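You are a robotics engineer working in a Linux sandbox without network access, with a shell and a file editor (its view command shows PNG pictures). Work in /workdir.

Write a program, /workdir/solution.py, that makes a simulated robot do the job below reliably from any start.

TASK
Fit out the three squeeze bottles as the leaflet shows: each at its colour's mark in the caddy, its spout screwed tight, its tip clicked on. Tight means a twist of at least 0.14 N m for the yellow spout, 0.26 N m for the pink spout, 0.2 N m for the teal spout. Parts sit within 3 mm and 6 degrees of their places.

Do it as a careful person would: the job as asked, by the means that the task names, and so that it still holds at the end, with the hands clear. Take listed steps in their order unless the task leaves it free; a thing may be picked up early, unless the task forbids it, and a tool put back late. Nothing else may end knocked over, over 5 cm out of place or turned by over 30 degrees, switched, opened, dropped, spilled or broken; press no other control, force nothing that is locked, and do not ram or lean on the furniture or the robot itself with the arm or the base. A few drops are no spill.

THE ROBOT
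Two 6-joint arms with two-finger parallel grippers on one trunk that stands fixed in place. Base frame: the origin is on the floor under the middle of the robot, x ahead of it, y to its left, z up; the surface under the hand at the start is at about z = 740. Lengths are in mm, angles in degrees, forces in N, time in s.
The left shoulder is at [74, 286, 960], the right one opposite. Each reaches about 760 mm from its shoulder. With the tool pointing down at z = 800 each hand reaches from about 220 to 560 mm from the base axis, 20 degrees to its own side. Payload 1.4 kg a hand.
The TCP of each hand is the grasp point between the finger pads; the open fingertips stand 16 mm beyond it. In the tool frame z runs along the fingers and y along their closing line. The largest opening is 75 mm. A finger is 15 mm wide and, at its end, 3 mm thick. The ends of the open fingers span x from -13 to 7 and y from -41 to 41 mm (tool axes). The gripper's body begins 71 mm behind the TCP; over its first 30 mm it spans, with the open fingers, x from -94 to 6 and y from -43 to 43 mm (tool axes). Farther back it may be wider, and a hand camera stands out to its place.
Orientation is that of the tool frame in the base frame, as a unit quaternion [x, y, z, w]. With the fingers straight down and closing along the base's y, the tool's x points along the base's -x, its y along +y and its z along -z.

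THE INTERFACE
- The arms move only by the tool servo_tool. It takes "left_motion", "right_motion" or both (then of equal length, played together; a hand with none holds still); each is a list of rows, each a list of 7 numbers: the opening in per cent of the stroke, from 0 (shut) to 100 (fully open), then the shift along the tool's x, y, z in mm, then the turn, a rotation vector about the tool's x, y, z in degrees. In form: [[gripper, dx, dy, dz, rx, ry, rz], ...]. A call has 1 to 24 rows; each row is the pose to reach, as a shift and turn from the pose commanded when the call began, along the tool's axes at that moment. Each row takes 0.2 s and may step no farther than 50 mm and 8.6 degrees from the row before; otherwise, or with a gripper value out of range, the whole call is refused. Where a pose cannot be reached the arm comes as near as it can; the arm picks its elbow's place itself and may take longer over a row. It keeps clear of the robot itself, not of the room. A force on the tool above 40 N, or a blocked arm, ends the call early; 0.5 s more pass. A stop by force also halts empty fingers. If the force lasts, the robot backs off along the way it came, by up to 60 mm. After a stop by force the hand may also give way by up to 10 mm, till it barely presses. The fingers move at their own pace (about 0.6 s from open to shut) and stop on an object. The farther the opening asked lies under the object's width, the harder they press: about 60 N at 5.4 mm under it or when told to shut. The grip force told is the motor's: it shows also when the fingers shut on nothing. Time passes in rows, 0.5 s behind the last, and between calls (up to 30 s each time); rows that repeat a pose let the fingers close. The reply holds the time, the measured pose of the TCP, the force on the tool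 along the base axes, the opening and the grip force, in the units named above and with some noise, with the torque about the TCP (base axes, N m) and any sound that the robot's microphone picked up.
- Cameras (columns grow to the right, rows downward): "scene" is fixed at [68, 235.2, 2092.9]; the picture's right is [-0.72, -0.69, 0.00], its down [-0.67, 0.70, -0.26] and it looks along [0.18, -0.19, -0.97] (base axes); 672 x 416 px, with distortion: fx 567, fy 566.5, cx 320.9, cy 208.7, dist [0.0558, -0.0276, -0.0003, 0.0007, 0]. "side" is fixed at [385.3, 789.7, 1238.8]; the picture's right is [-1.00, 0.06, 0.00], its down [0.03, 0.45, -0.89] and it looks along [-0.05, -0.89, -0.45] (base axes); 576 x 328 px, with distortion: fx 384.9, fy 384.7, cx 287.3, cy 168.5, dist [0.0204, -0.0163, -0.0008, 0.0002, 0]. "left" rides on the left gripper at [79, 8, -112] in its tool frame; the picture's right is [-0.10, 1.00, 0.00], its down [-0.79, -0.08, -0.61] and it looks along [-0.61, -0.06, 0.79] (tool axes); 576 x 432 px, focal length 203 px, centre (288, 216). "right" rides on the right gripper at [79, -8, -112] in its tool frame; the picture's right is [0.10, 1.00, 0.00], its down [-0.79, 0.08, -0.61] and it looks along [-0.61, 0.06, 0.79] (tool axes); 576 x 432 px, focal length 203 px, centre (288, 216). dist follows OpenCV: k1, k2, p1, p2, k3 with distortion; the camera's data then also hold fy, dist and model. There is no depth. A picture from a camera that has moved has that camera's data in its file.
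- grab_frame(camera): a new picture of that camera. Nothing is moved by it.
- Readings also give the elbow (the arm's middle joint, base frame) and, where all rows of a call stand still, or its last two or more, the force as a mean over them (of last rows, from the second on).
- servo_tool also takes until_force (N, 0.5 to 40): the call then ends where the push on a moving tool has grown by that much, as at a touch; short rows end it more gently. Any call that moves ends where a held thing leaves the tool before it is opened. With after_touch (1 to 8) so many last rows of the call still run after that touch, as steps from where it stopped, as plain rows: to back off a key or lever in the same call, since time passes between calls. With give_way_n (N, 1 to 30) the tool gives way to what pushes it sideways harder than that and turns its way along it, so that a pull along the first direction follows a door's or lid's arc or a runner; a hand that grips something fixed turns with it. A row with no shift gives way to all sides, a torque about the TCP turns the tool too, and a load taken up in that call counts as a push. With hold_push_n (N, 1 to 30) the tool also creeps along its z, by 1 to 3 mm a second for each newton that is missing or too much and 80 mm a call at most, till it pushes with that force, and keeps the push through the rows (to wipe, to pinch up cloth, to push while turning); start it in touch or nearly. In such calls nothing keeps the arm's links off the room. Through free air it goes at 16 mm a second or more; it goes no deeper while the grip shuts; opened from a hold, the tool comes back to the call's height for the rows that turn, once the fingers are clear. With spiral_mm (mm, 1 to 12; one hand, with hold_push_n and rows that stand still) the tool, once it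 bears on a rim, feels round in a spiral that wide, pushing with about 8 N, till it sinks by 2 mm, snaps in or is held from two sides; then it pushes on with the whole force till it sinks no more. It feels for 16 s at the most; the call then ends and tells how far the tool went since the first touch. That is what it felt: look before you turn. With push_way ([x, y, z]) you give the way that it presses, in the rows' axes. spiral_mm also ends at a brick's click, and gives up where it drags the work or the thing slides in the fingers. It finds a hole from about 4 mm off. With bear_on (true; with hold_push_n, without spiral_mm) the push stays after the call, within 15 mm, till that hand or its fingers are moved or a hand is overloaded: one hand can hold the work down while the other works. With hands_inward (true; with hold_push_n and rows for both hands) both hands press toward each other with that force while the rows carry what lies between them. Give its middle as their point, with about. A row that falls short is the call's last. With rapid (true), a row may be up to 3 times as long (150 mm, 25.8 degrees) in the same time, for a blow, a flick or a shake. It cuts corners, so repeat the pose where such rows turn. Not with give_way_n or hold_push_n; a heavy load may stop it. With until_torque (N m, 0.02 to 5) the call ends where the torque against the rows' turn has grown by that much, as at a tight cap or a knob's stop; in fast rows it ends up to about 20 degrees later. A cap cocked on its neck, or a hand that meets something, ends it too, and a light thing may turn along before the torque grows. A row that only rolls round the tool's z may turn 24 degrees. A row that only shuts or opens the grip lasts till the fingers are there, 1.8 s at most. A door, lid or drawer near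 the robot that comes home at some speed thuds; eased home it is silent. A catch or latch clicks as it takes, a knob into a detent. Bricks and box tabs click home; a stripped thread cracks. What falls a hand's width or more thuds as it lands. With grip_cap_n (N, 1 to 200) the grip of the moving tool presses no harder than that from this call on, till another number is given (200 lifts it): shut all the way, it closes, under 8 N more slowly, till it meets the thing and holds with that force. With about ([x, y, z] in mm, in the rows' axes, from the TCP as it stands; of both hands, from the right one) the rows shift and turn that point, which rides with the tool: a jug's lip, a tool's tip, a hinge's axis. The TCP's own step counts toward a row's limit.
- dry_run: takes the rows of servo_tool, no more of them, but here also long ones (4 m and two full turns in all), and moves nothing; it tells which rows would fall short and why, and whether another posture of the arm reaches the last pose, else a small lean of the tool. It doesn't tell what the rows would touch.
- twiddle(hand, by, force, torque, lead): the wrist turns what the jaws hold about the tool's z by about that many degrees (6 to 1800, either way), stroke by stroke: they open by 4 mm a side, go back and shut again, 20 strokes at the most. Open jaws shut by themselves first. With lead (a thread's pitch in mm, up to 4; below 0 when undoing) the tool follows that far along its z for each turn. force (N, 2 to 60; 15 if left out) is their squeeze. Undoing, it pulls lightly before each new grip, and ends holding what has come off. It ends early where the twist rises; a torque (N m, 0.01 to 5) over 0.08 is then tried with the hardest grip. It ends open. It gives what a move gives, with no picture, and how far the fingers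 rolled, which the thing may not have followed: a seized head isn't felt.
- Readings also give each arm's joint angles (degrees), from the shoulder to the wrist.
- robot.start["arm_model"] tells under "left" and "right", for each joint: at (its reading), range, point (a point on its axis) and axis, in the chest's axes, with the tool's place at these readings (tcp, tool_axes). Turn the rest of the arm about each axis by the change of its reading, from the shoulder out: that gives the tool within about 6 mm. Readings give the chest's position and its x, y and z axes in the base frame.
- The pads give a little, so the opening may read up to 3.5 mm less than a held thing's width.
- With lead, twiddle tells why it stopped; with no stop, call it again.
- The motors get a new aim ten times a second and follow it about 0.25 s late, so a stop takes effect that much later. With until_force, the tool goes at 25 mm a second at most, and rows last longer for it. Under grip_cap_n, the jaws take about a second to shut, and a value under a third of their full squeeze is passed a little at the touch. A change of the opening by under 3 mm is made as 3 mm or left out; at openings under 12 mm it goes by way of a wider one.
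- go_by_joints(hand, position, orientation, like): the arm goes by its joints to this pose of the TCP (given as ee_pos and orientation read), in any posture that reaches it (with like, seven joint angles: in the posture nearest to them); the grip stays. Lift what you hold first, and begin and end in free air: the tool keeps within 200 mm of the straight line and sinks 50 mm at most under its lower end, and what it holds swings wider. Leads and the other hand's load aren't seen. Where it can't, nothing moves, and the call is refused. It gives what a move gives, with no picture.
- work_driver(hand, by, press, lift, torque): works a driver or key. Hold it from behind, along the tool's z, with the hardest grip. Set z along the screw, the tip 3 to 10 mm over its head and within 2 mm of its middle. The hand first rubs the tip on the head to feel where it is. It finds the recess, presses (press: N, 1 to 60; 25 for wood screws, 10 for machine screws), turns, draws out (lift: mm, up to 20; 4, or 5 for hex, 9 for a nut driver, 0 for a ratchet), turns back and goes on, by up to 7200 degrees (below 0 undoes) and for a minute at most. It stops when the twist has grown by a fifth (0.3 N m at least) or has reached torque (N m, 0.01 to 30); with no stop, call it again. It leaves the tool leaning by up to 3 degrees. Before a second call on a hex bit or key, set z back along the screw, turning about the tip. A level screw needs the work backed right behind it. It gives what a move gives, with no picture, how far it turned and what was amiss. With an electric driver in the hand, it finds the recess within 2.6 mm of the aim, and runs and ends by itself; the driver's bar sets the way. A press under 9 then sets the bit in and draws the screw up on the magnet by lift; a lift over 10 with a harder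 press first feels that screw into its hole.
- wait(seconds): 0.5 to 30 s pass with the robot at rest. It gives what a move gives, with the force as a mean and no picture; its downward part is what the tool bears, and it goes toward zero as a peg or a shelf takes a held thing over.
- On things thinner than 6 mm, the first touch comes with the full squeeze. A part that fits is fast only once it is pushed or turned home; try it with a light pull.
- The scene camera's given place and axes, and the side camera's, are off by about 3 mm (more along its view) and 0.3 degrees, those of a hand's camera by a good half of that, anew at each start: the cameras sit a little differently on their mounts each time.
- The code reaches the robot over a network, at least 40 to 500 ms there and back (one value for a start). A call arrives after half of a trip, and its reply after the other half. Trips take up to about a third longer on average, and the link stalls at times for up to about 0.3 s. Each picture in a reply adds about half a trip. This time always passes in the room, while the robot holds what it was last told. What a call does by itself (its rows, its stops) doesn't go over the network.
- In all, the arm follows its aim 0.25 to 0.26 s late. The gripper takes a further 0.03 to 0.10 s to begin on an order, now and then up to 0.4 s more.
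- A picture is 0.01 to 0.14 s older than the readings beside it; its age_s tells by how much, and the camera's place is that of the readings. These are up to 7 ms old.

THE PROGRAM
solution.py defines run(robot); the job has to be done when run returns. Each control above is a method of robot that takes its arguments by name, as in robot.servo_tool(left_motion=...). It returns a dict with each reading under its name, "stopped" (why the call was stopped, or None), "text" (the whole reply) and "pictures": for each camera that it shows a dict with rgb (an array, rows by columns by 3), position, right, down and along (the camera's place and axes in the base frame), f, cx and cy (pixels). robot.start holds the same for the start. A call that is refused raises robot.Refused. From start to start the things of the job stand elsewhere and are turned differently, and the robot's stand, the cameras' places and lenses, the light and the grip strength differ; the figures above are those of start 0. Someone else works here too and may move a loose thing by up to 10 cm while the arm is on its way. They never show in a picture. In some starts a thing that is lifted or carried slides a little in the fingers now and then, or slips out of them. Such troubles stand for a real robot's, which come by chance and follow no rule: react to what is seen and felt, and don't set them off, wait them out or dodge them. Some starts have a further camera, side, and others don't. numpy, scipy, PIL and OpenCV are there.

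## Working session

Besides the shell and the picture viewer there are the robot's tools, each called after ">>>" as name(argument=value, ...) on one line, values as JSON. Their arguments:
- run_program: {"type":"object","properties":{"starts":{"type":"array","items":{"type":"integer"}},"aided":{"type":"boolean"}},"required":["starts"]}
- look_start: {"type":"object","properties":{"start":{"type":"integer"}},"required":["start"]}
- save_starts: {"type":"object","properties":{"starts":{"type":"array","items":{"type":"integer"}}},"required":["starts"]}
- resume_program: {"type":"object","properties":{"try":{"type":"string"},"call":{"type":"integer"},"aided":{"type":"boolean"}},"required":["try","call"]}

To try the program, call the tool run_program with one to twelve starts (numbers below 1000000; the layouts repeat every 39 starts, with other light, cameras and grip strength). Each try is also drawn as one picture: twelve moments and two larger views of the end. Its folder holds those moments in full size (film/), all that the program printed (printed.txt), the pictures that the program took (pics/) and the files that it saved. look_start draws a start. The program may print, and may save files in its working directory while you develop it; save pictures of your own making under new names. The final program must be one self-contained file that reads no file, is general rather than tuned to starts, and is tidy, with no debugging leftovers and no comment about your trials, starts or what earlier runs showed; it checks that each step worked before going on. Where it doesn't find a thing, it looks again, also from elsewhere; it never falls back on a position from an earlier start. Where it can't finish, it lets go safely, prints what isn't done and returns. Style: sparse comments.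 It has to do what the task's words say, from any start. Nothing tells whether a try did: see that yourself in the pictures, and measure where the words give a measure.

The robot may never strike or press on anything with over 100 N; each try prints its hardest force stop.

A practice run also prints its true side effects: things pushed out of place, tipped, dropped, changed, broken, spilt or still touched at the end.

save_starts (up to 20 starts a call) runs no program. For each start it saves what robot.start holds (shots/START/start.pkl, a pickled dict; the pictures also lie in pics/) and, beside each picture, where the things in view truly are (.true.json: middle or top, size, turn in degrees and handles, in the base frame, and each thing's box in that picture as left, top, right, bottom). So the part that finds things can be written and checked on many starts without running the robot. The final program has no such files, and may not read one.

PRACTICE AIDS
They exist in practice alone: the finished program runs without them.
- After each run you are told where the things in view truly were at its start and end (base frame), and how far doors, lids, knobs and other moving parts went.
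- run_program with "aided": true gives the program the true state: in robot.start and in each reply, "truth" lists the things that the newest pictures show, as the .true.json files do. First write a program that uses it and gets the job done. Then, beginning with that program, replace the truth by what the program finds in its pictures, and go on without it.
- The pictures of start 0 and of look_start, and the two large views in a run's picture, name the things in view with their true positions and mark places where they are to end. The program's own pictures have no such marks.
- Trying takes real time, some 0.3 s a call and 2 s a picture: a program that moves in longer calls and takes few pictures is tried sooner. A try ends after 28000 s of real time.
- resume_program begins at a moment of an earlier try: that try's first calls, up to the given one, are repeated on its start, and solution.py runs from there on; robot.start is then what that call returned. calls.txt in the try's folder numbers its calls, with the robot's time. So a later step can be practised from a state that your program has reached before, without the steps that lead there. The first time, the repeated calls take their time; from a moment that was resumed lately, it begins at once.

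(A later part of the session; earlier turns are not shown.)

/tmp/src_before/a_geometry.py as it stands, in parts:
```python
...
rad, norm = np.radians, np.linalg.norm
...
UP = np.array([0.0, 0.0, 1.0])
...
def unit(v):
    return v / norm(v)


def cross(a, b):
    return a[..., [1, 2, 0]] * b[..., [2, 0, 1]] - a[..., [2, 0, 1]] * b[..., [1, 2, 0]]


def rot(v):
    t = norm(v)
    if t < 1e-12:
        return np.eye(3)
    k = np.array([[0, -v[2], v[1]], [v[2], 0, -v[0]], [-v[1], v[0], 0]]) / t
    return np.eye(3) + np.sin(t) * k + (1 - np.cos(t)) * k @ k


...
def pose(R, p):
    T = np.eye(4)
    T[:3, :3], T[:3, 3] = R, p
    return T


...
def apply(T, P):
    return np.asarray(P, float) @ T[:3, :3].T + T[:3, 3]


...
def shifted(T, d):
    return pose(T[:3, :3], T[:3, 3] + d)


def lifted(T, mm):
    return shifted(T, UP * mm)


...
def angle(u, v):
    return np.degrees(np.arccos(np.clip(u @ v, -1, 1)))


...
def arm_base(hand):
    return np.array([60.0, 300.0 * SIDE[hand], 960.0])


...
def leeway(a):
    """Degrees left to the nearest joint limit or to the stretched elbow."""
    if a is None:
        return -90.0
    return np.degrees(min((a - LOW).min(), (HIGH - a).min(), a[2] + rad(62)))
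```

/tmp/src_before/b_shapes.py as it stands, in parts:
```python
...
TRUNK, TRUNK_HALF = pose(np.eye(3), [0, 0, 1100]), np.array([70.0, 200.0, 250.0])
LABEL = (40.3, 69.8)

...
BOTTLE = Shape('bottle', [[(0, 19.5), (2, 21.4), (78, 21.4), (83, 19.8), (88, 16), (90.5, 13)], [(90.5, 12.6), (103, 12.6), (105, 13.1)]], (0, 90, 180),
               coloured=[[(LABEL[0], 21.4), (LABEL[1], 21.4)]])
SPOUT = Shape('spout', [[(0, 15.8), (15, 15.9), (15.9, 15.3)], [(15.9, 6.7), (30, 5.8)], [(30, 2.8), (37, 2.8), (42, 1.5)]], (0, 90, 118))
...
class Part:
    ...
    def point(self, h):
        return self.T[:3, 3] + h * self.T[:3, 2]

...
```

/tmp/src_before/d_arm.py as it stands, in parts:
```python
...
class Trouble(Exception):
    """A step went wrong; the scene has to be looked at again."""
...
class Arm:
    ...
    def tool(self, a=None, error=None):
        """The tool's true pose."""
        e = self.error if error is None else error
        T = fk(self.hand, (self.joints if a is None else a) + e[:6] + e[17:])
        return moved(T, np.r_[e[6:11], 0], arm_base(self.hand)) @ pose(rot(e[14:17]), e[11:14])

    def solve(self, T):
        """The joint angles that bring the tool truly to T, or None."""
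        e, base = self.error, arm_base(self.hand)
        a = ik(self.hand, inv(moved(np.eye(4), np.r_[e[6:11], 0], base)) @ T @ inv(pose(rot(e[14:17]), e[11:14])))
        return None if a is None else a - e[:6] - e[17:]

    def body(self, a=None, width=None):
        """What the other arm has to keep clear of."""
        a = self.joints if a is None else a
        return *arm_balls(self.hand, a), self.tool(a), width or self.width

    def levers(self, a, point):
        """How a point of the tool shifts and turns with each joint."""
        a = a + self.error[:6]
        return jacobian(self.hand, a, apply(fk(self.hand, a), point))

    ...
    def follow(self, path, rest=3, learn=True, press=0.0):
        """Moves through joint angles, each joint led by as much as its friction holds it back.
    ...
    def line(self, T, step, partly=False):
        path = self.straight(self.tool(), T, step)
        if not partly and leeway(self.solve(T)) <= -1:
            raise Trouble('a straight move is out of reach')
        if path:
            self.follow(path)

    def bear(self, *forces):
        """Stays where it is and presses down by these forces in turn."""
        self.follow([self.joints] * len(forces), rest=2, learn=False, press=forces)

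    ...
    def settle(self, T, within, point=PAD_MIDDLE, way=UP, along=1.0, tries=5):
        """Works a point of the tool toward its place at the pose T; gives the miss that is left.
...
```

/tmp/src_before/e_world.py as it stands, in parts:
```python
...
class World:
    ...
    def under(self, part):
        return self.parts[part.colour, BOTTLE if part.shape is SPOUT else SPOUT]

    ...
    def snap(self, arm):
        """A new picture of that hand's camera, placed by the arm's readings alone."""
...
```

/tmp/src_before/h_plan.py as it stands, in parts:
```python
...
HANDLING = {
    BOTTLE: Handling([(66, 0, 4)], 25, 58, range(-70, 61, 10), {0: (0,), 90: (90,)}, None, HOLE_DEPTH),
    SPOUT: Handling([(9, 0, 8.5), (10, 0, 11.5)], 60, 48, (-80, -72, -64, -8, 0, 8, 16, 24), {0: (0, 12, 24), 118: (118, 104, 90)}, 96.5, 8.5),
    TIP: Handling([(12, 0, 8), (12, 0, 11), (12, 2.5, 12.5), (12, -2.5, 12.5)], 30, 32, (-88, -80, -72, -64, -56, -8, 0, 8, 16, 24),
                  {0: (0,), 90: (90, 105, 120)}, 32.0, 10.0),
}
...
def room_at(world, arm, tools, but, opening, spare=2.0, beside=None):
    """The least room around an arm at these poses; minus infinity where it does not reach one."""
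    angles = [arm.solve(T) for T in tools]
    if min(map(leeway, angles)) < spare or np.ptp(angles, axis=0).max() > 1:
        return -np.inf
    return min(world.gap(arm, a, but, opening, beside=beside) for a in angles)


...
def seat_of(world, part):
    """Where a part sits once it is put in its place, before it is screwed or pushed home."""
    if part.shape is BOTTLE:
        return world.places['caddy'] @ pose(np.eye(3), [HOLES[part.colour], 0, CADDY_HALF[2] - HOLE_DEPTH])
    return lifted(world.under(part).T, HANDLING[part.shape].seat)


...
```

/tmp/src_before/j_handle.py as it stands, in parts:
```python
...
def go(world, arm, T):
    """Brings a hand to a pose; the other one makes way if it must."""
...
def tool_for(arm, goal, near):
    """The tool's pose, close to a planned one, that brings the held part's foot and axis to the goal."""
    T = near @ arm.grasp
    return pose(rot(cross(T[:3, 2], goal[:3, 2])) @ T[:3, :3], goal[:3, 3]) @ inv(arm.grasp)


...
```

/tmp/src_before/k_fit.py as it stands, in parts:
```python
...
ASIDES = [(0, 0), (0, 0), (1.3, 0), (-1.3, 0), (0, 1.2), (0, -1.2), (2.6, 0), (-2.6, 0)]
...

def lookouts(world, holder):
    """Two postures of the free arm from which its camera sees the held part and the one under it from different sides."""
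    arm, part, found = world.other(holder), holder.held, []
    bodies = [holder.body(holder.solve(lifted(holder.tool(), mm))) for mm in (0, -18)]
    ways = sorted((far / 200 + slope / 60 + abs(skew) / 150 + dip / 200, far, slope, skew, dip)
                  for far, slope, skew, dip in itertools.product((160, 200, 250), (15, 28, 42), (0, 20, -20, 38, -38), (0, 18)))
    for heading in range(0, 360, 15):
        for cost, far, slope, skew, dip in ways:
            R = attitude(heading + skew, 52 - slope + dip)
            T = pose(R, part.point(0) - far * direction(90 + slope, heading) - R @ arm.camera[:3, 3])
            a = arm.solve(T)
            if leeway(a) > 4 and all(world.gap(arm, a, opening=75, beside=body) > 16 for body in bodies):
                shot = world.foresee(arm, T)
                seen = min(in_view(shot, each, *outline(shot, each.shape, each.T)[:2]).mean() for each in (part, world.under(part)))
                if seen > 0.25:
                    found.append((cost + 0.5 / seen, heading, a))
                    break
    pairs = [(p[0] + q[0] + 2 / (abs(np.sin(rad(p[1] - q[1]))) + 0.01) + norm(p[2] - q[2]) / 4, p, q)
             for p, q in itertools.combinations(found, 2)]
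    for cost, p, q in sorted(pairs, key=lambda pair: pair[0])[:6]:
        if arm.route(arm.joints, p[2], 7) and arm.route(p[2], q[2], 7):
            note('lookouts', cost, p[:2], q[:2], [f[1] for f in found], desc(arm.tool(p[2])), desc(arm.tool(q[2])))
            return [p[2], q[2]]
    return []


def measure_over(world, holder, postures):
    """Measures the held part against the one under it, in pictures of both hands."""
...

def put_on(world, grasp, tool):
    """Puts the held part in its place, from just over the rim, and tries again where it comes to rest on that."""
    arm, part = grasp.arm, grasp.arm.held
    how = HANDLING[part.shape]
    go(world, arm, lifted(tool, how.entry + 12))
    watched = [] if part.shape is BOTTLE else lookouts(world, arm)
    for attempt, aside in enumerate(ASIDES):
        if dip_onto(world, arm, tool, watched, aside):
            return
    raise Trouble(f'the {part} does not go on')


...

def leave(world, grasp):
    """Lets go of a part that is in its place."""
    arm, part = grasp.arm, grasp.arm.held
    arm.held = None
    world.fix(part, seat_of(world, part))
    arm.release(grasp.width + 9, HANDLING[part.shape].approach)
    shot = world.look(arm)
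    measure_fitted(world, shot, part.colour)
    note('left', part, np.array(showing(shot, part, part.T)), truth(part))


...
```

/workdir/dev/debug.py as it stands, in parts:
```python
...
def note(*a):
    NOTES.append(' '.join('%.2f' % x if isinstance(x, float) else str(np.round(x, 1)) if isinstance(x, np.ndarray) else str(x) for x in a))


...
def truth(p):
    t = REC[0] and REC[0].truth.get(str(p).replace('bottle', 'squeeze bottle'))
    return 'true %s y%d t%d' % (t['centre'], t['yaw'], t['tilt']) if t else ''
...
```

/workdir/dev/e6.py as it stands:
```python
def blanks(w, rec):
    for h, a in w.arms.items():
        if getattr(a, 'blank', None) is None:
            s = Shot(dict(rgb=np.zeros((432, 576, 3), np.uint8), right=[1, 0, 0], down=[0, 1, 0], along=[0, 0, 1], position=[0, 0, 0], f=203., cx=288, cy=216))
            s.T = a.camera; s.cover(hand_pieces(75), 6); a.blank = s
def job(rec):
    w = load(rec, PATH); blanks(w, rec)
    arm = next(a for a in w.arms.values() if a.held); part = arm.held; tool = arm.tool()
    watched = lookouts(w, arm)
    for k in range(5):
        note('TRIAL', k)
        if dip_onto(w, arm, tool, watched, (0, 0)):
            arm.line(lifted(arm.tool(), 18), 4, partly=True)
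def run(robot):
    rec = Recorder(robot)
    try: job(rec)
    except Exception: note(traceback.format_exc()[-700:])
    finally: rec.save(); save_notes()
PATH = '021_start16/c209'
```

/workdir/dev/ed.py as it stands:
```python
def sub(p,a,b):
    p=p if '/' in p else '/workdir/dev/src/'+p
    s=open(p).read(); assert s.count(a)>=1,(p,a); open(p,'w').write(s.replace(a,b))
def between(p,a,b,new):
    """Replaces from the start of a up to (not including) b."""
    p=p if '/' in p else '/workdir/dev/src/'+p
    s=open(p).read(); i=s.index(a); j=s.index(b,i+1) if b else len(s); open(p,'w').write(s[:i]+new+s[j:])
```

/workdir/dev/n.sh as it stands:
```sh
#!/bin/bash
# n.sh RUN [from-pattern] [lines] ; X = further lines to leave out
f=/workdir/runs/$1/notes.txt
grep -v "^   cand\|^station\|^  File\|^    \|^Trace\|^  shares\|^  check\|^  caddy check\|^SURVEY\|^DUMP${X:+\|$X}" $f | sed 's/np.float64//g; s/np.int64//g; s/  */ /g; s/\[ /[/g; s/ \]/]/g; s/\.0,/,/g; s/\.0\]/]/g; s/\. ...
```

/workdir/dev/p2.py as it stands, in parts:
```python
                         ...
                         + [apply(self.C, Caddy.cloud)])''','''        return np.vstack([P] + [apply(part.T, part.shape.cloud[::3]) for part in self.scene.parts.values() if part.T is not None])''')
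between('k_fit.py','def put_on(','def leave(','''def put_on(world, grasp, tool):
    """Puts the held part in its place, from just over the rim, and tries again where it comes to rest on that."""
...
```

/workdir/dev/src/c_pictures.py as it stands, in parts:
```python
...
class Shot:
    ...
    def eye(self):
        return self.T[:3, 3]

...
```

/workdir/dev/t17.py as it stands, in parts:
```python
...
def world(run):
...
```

View /workdir/v1.png

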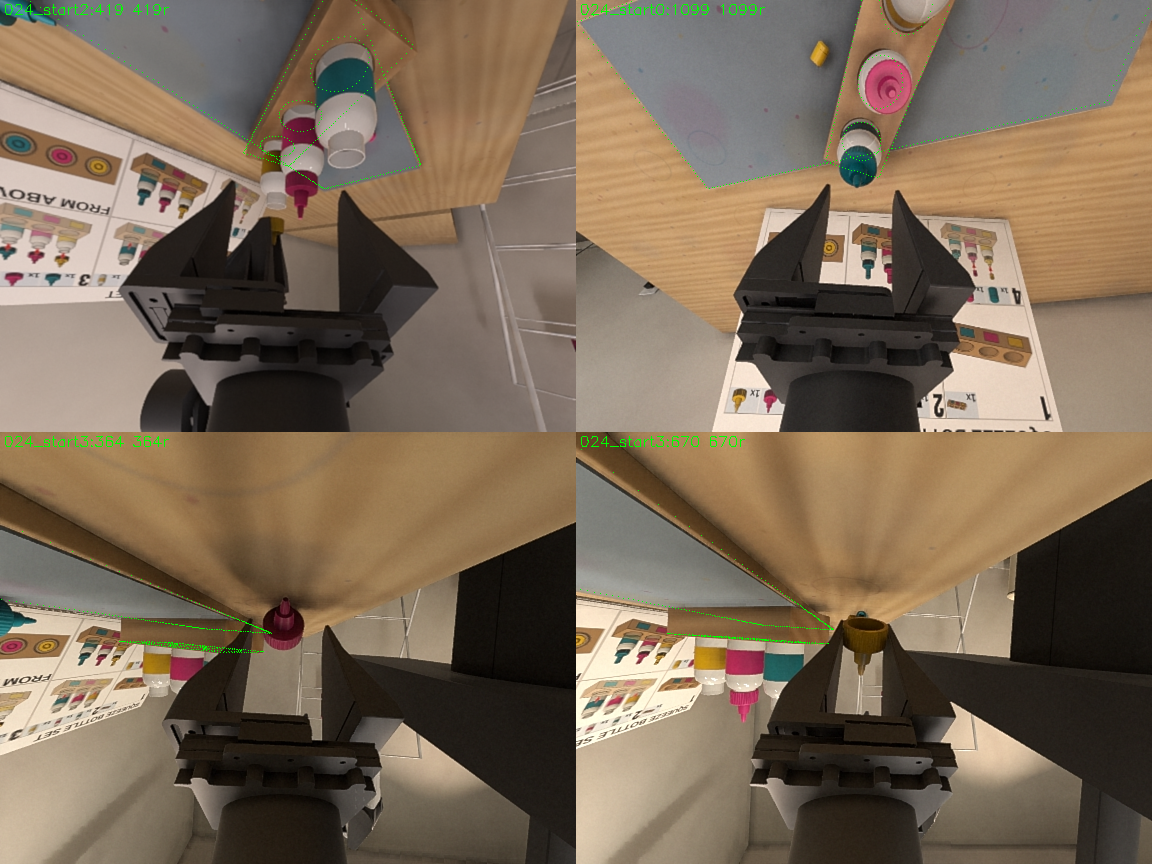

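```bash
cd /workdir/dev; cat > p3.py <<'EOF'
from ed import *
between('k_fit.py', 'def put_on', 'def leave', '''def at_rim(arm, tool, seat, slant, out, depth):
    """The tool's pose with the held part slanted toward the arm's side, so far out and with its low edge so deep."""
    side = unit(cross(UP, seat[:3, 3] - arm_base(arm.hand))) * np.sign(slant)
    height = HANDLING[arm.held.shape].entry + SPOUT_BORE * np.sin(rad(abs(slant))) - depth
    return tool_for(arm, pose(rot(cross(UP, side) * rad(abs(slant))), seat[:3, 3] + side * out + UP * height), tool)


def best_slant(world, arm, tool):
    """A spout has little play on its neck: it is hooked over it at a slant, where the arm can do that."""
    part, seat = arm.held, seat_of(world, arm.held)
    for size in (16, 11) if part.shape is SPOUT else ():
        rooms = {slant: min(room_at(world, arm, [at_rim(arm, tool, seat, slant, out, depth) for out, depth in ((3, -9), (-4, 6))],
                                    (part, world.under(part)), arm.width, 3.0), 12)
                        + leeway(arm.solve(at_rim(arm, tool, seat, slant, 0, 0))) / 10 for slant in (size, -size)}
        if max(rooms.values()) > 3:
            return max(rooms, key=rooms.get)
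    return 0


def nudge(arm, joint, way, mm):
    """Moves the held part's foot so far along a way by one joint alone, which friction cannot lead astray."""
    step = np.eye(6)[joint] * mm / (arm.levers(arm.joints, arm.grasp[:3, 3])[:3, joint] @ way)
    arm.follow([arm.joints + step * share for share in np.linspace(0, 1, int(abs(mm) / 2.5) + 2)[1:]], rest=2, learn=False)


def line_up(world, arm, tool, postures, slant, aside):
    """Brings the held part over the rim, so that the shoulder alone lowers it to where it goes in; gives that pose."""
    part = arm.held
    for _ in range(4):
        measure_over(world, arm, postures)
        foot, seat = arm.grasp[:3, 3], shifted(seat_of(world, part), [*aside, 0])
        goal = at_rim(arm, tool, seat, slant, 3, 2 if slant else 0)
        swing = unit(arm.levers(arm.joints, foot)[:3, 1])
        over = shifted(goal, swing * 7 / swing[2])
        off, askew = norm(apply(over, foot) - part.point(0)), angle(over[:3, :3] @ arm.grasp[:3, 2], part.axis)
        if askew > 2.5 or off > 6:
            arm.line(over, 5, partly=True)
        miss = arm.settle(over, 0.8 if slant else 0.4, foot, swing, 0.15)
        note('  off', off, askew, miss)
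        if off < (9 if slant else 4) and askew < 6 and miss < (1.3 if slant else 0.8):
            break
    return goal


def dip_onto(world, arm, tool, postures, slant, aside):
    """One try at putting the held part on; tells whether it went down."""
    part, entry = arm.held, HANDLING[arm.held.shape].entry
    goal = line_up(world, arm, tool, postures, slant, aside)
    seat = shifted(seat_of(world, part), [*aside, 0])
    above = lambda: part.T[2, 3] - seat[2, 3]
    rim = (goal @ arm.grasp)[2, 3] - seat[2, 3]
    if slant:
        for _ in range(3):
            if above() > rim:
                nudge(arm, 1, -UP, above() - rim + 1)
        note('  hooked', above() - rim, (part.T[:3, 3] - seat[:3, 3])[:2], truth(part), truth(world.under(part)))
        nudge(arm, 0, -unit(part.axis * [1, 1, 0]), 7)
        note('  swept', above() - rim, (part.T[:3, 3] - seat[:3, 3])[:2], truth(part), truth(world.under(part)))
        nudge(arm, 1, -UP, 3)
        arm.line(at_rim(arm, tool, seat, np.sign(slant) * 0.1, -1.5, entry + DEEPER), 2, partly=True)
    elif part.shape is BOTTLE:
        nudge(arm, 1, -UP, above() - rim + 3)
        arm.line(lifted(arm.tool(), 0.5 - above()), 4, partly=True)
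    else:
        nudge(arm, 1, -UP, above() + DEEPER)
    if 1.5 < above() < entry - 1 and DEEPER > 0:
        arm.bear(2, 3, 0)
    world.snap(arm) and note('put', part, 'slant', slant, 'left', above(), (part.T[:3, 3] - seat[:3, 3])[:2], truth(part), truth(world.under(part)))
    if above() < 0.45 * entry:
        return True
    arm.line(at_rim(arm, tool, seat, 0, 0, -7), 4, partly=True)
    return False


DEEPER = 1.0


def put_on(world, grasp, tool):
    """Puts the held part in its place, and tries again where it comes to rest on the rim."""
    arm, part = grasp.arm, grasp.arm.held
    go(world, arm, lifted(tool, HANDLING[part.shape].entry + 12))
    slant = best_slant(world, arm, tool)
    if slant:
        arm.line(at_rim(arm, tool, seat_of(world, part), slant, 3, -9), 5, partly=True)
    postures = [] if part.shape is BOTTLE else lookouts(world, arm, tool)
    if not any(dip_onto(world, arm, tool, postures, slant, aside) for aside in ASIDES):
        raise Trouble(f'the {part} does not go on')


''')
sub('k_fit.py', "def lookouts(world, holder):", "def lookouts(world, holder, tool):")
sub('k_fit.py', "bodies = [holder.body(holder.solve(lifted(holder.tool(), mm))) for mm in (0, -18)]", "bodies = [holder.body(), holder.body(holder.solve(tool))]")
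sub('b_shapes.py', "LABEL = (40.3, 69.8)", "LABEL, SPOUT_BORE = (40.3, 69.8), 14.0")
between('./e6.py', "    watched = lookouts", "def run", '''    tool = tool_for(arm, seat_of(w, part), tool)
    slant = best_slant(w, arm, tool)
    arm.line(at_rim(arm, tool, seat_of(w, part), slant, 3, -9), 5, partly=True)
    postures = lookouts(w, arm, tool)
    for aside in (0, 0), (2, 0), (-2, 0), (0, 2), (0, -2), (0, 0):
        note('TRIAL', aside)
        if dip_onto(w, arm, tool, postures, slant, aside):
            arm.line(at_rim(arm, tool, seat_of(w, part), 0, 0, -7), 4, partly=True)
DEEPER = -3.5
''')
EOF
python p3.py; python build.py debug.py e6.py
```

```text
2601 lines
```

>>> resume_program(try="021_start16", call=209, aided=true)

```text
start 16: the program ran to its end; ended at 429 s after 28 calls; force stops 0; side effects: sq pink spout is still touched; picture: runs/025_start16/film.png
truly, at the start (base frame, mm): bottle caddy middle [473.0, -15.0, 767.0], turned 132.0 degrees; yellow squeeze bottle middle [497.0, 147.0, 801.0], turned -174.0 degrees; pink squeeze bottle middle [521.0, 238.0, 801.0], turned -52.0 degrees; teal squeeze bottle middle [332.0, 201.0, 801.0], turned 18.0 degrees; yellow spout middle [485.0, -259.0, 765.0], turned 166.0 degrees; yellow tip middle [354.0, -62.0, 758.0], turned -92.0 degrees; pink spout middle [400.0, -201.0, 765.0], turned -111.0 degrees; pink tip middle [302.0, 60.0, 749.0], turned 151.0 degrees; teal spout middle [472.0, -157.0, 765.0], turned 62.0 degrees; teal tip middle [319.0, -43.0, 755.0], turned 56.0 degrees; bottle board middle [416.0, 6.0, 744.0], turned -92.0 degrees; bottle leaflet middle [725.0, 40.0, 873.0], turned -91.0 degrees
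truly, at the end (base frame, mm): bottle caddy middle [439.0, -4.0, 767.0], turned 152.0 degrees; yellow squeeze bottle middle [494.0, -34.0, 809.0], turned 176.0 degrees; pink squeeze bottle middle [437.0, -8.0, 834.0], turned -71.0 degrees; teal squeeze bottle middle [384.0, 24.0, 809.0], turned 3.0 degrees; yellow spout middle [484.0, -261.0, 765.0], turned -104.0 degrees; yellow tip middle [354.0, -62.0, 758.0], turned -92.0 degrees; pink spout middle [426.0, -23.0, 896.0], turned 88.0 degrees; pink tip middle [302.0, 60.0, 749.0], turned 151.0 degrees; teal spout middle [469.0, -155.0, 765.0], turned 152.0 degrees; teal tip middle [320.0, -42.0, 755.0], turned 56.0 degrees; bottle board middle [416.0, 6.0, 744.0], turned -92.0 degrees; bottle leaflet middle [725.0, 40.0, 873.0], turned -91.0 degrees
```

```bash
cd /workdir/dev; X='^fitted\|^  under\|^held\|^  over' W=170 ./n.sh 025_start16 lookouts 50
```

```text
lookouts 6.69 ((2.0111940298507465), 30) ((1.9927536231884058), 90) [0, 15, 30, 45, 60, 75, 90, 105, 120, 345] [372 -42 883] l37 [423 -80 883] l36
TRIAL (0, 0)
 off 7.92 0.17 0.35
 hooked -0.00 [-1.8 -2.5] true [424, -19, 882] y88 t16 true [430, -12, 809] y-78 t0
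 swept 0.48 [3.8 4.3] true [428, -15, 882] y88 t16 true [431, -11, 810] y-78 t1
put pspout slant -16 left 2.07 [2.3 3.2] true [432, -9, 875] y87 t1 true [432, -10, 810] y-72 t1
TRIAL (2, 0)
 off 6.30 17.66 4.57
dip_onto(w, arm, tool, postures, slant, aside):
<run_path>.Trouble: the caddy is not where it was
```

```bash
cd /workdir/dev; ls -la src; wc -l src/*; cat build.py; cat debug.py
```

```text
total 148
drwxr-xr-x 2 agent agent  4096 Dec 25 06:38 .
drwxr-xr-x 6 agent agent  4096 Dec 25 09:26 ..
-rw-r--r-- 1 agent agent  5705 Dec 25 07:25 a_geometry.py
-rw-r--r-- 1 agent agent  6638 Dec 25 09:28 b_shapes.py
-rw-r--r-- 1 agent agent 14940 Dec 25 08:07 c_pictures.py
-rw-r--r-- 1 agent agent 12447 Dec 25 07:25 d_arm.py
-rw-r--r-- 1 agent agent 17274 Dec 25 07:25 e_world.py
-rw-r--r-- 1 agent agent  7379 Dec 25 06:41 f_parts.py
-rw-r--r-- 1 agent agent  3956 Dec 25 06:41 g_survey.py
-rw-r--r-- 1 agent agent 10915 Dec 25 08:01 h_plan.py
-rw-r--r-- 1 agent agent  9029 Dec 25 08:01 i_station.py
-rw-r--r-- 1 agent agent  9806 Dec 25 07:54 j_handle.py
-rw-r--r-- 1 agent agent 12804 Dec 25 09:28 k_fit.py
-rw-r--r-- 1 agent agent  5202 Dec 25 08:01 l_run.py
   202 src/a_geometry.py
   159 src/b_shapes.py
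   289 src/c_pictures.py
   260 src/d_arm.py
   339 src/e_world.py
   145 src/f_parts.py
    89 src/g_survey.py
   206 src/h_plan.py
   172 src/i_station.py
   215 src/j_handle.py
   259 src/k_fit.py
   133 src/l_run.py
  2468 total
import glob,sys
def source(upto='z'):
    return ''.join(open(f).read() for f in sorted(glob.glob('/workdir/dev/src/*.py')) if f.split('/')[-1][0]<=upto)
if __name__=='__main__':
    s=source()+''.join('\n\n'+open('/workdir/dev/'+f).read() for f in sys.argv[1:])
    open('/workdir/solution.py','w').write(s); compile(s,'solution.py','exec'); print(len(s.splitlines()),'lines')
import pickle, time, traceback
np.set_printoptions(precision=2, suppress=True, linewidth=170)


class Recorder:
    def __init__(s, robot):
        s.robot, s.start, s.Refused, s.log, s.truth = robot, robot.start, robot.Refused, [], {}
        s.base = 0; s.world = None; REC[0] = s; s.keep('start', {}, robot.start)

    def keep(s, name, k, r):
        for t in r.get('truth', []):
            s.truth[t['name']] = t
        r = dict(r)
        if 'pictures' in r:
            r['pictures'] = {c: dict(p, rgb=cv2.imencode('.png', p['rgb'])[1]) for c, p in r['pictures'].items() if c in SIDE}
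        if s.world and s.log and not isinstance(s.log[-1][2], str): s.log[-1][2]['_state'] = state(s.world)
        s.log.append((name, k, r))

    def __getattr__(s, name):
        def call(**k):
            try:
                r = getattr(s.robot, name)(**k)
            except s.Refused as e:
                s.log.append((name, k, str(e)))
                raise
            s.keep(name, k, r)
            return r
        return call

    def save(s):
        pickle.dump(s.log, open('log.pkl', 'wb'))


def true_frame(w, rec):
    """Takes the program's frame to the true one, by the board."""
    b = rec.truth['bottle board']; B = w.places['board']
    T = pose(rz(rad(b['yaw'])), b['centre'])
    if T[:3, 0] @ B[:3, 0] < 0: T = T @ pose(rz(np.pi), [0, 0, 0])
    return T @ inv(B)


def compare(w, rec, parts=None):
    G = true_frame(w, rec); out = []
    for p in parts or w.parts.values():
        t = rec.truth.get(str(p).replace('bottle', 'squeeze bottle'))
        if p.T is None or t is None: out.append(f'{p}: {"NOT FOUND" if p.T is None else "no truth"}'); continue
        out.append('%s: %.2f %s t%d/%d' % (p, getattr(p, 'score', 0), (apply(G, p.middle) - t['centre']).round(1), round(p.tilt), t['tilt']))
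    if not parts:
        t = rec.truth['bottle caddy']; C = G @ w.places['caddy']
        out.append('caddy %s yaw %.1f t%.0f/%d' % ((C[:3, 3] - t['centre']).round(1), (np.degrees(np.arctan2(C[1, 0], C[0, 0])) - t['yaw'] + 180) % 360 - 180, angle(C[:3, 2], UP), t['tilt']))
    return ' | '.join(out)


NOTES = []


def note(*a):
    NOTES.append(' '.join('%.2f' % x if isinstance(x, float) else str(np.round(x, 1)) if isinstance(x, np.ndarray) else str(x) for x in a))


def save_notes():
    open('notes.txt', 'w').write('\n'.join(NOTES) + '\n')


REC = [None]
def truth(p):
    t = REC[0] and REC[0].truth.get(str(p).replace('bottle', 'squeeze bottle'))
    return 'true %s y%d t%d' % (t['centre'], t['yaw'], t['tilt']) if t else ''
def desc(T): return '%s l%d' % (T[:3, 3].round().astype(int), angle(-T[:3, 2], UP) * np.sign(-T[2, 0]))
def describe(w, part, m, last):
    note('MOVE', part, 'last' if last else 'via', m.grasp.arm.hand, round(m.grasp.lean), m.grasp.point, desc(m.pick), '>', desc(m.place), 'cost', m.cost, 'call', len(REC[0].log) if REC[0] else '', truth(part))
def snapshot(shot, point):
    if not hasattr(shot, 'rgb'): return ''
    u, v = shot.project(point).round().astype(int); name = 'snap%d.png' % len(NOTES)
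    cv2.imwrite(name, cv2.getRectSubPix(shot.rgb, (40, 40), (float(u), float(v)))[..., ::-1]); return name


class Keep(pickle.Pickler):
    def persistent_id(s, o):
        if isinstance(o, Recorder): return 'robot'
        if isinstance(o, Shape): return o.name.upper()
        if isinstance(o, type) and globals().get(o.__name__) is o: return o.__name__
def dump(w, tag):
    reply, w.reply = w.reply, None
    with open(tag + '.pkl', 'wb') as f: Keep(f).dump((w, REC[0].truth, REC[0].base + len(REC[0].log) - 1))
    w.reply = reply; note('DUMP', tag, 'call', REC[0].base + len(REC[0].log) - 1, 't', reply['time_s']); save_notes()
def load(rec, path):
    u = type('U', (pickle.Unpickler,), {'persistent_load': lambda s, n: rec if n == 'robot' else globals()[n]})
    w, t, rec.base = u(open('/workdir/runs/' + path + '.pkl', 'rb')).load(); w.reply = rec.start; rec.truth = {**t, **rec.truth}
    for h, a in w.arms.items(): a.error = w.errors[w.SLOT[h]]
    rec.world = w
    return w
def sounds(r): return {k[-22:]: v for k, v in r.items() if v and 'allow' not in k and not k.startswith(('left_', 'right_', 'chest', 'time', 'text', 'truth', 'pictures', '_'))}
def force(arm): r = arm.world.reply; return np.array(r.get(arm.hand + '_mean force', r[arm.hand + '_wrist_force']))
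def stage_mark(w, shape):
    if REC[0] and not any(p.on_caddy is not None for p in w.parts.values() if p.shape is shape): dump(w, shape.name)
def trouble_mark(w, t): note('TROUBLE', t, 'call', REC[0].base + len(REC[0].log) - 1, traceback.extract_tb(t.__traceback__)[-2].name); save_notes()
def state(w):
    return dict(parts={str(p): p.T for p in w.parts.values() if p.T is not None}, places=dict(w.places), tools={h: a.tool() for h, a in w.arms.items()},
                shot=getattr(w, 'last_shot_T', None), shots=getattr(w, 'last_shots', None), errors=w.errors.copy())
_look, _init = World.look, World.__init__
def _looking(w, arm, **k):
    shot = _look(w, arm, **k); w.last_shot_T = shot.T; return shot
def _starting(w, robot):
    _init(w, robot); robot.world = w
World.look, World.__init__ = _looking, _starting
```

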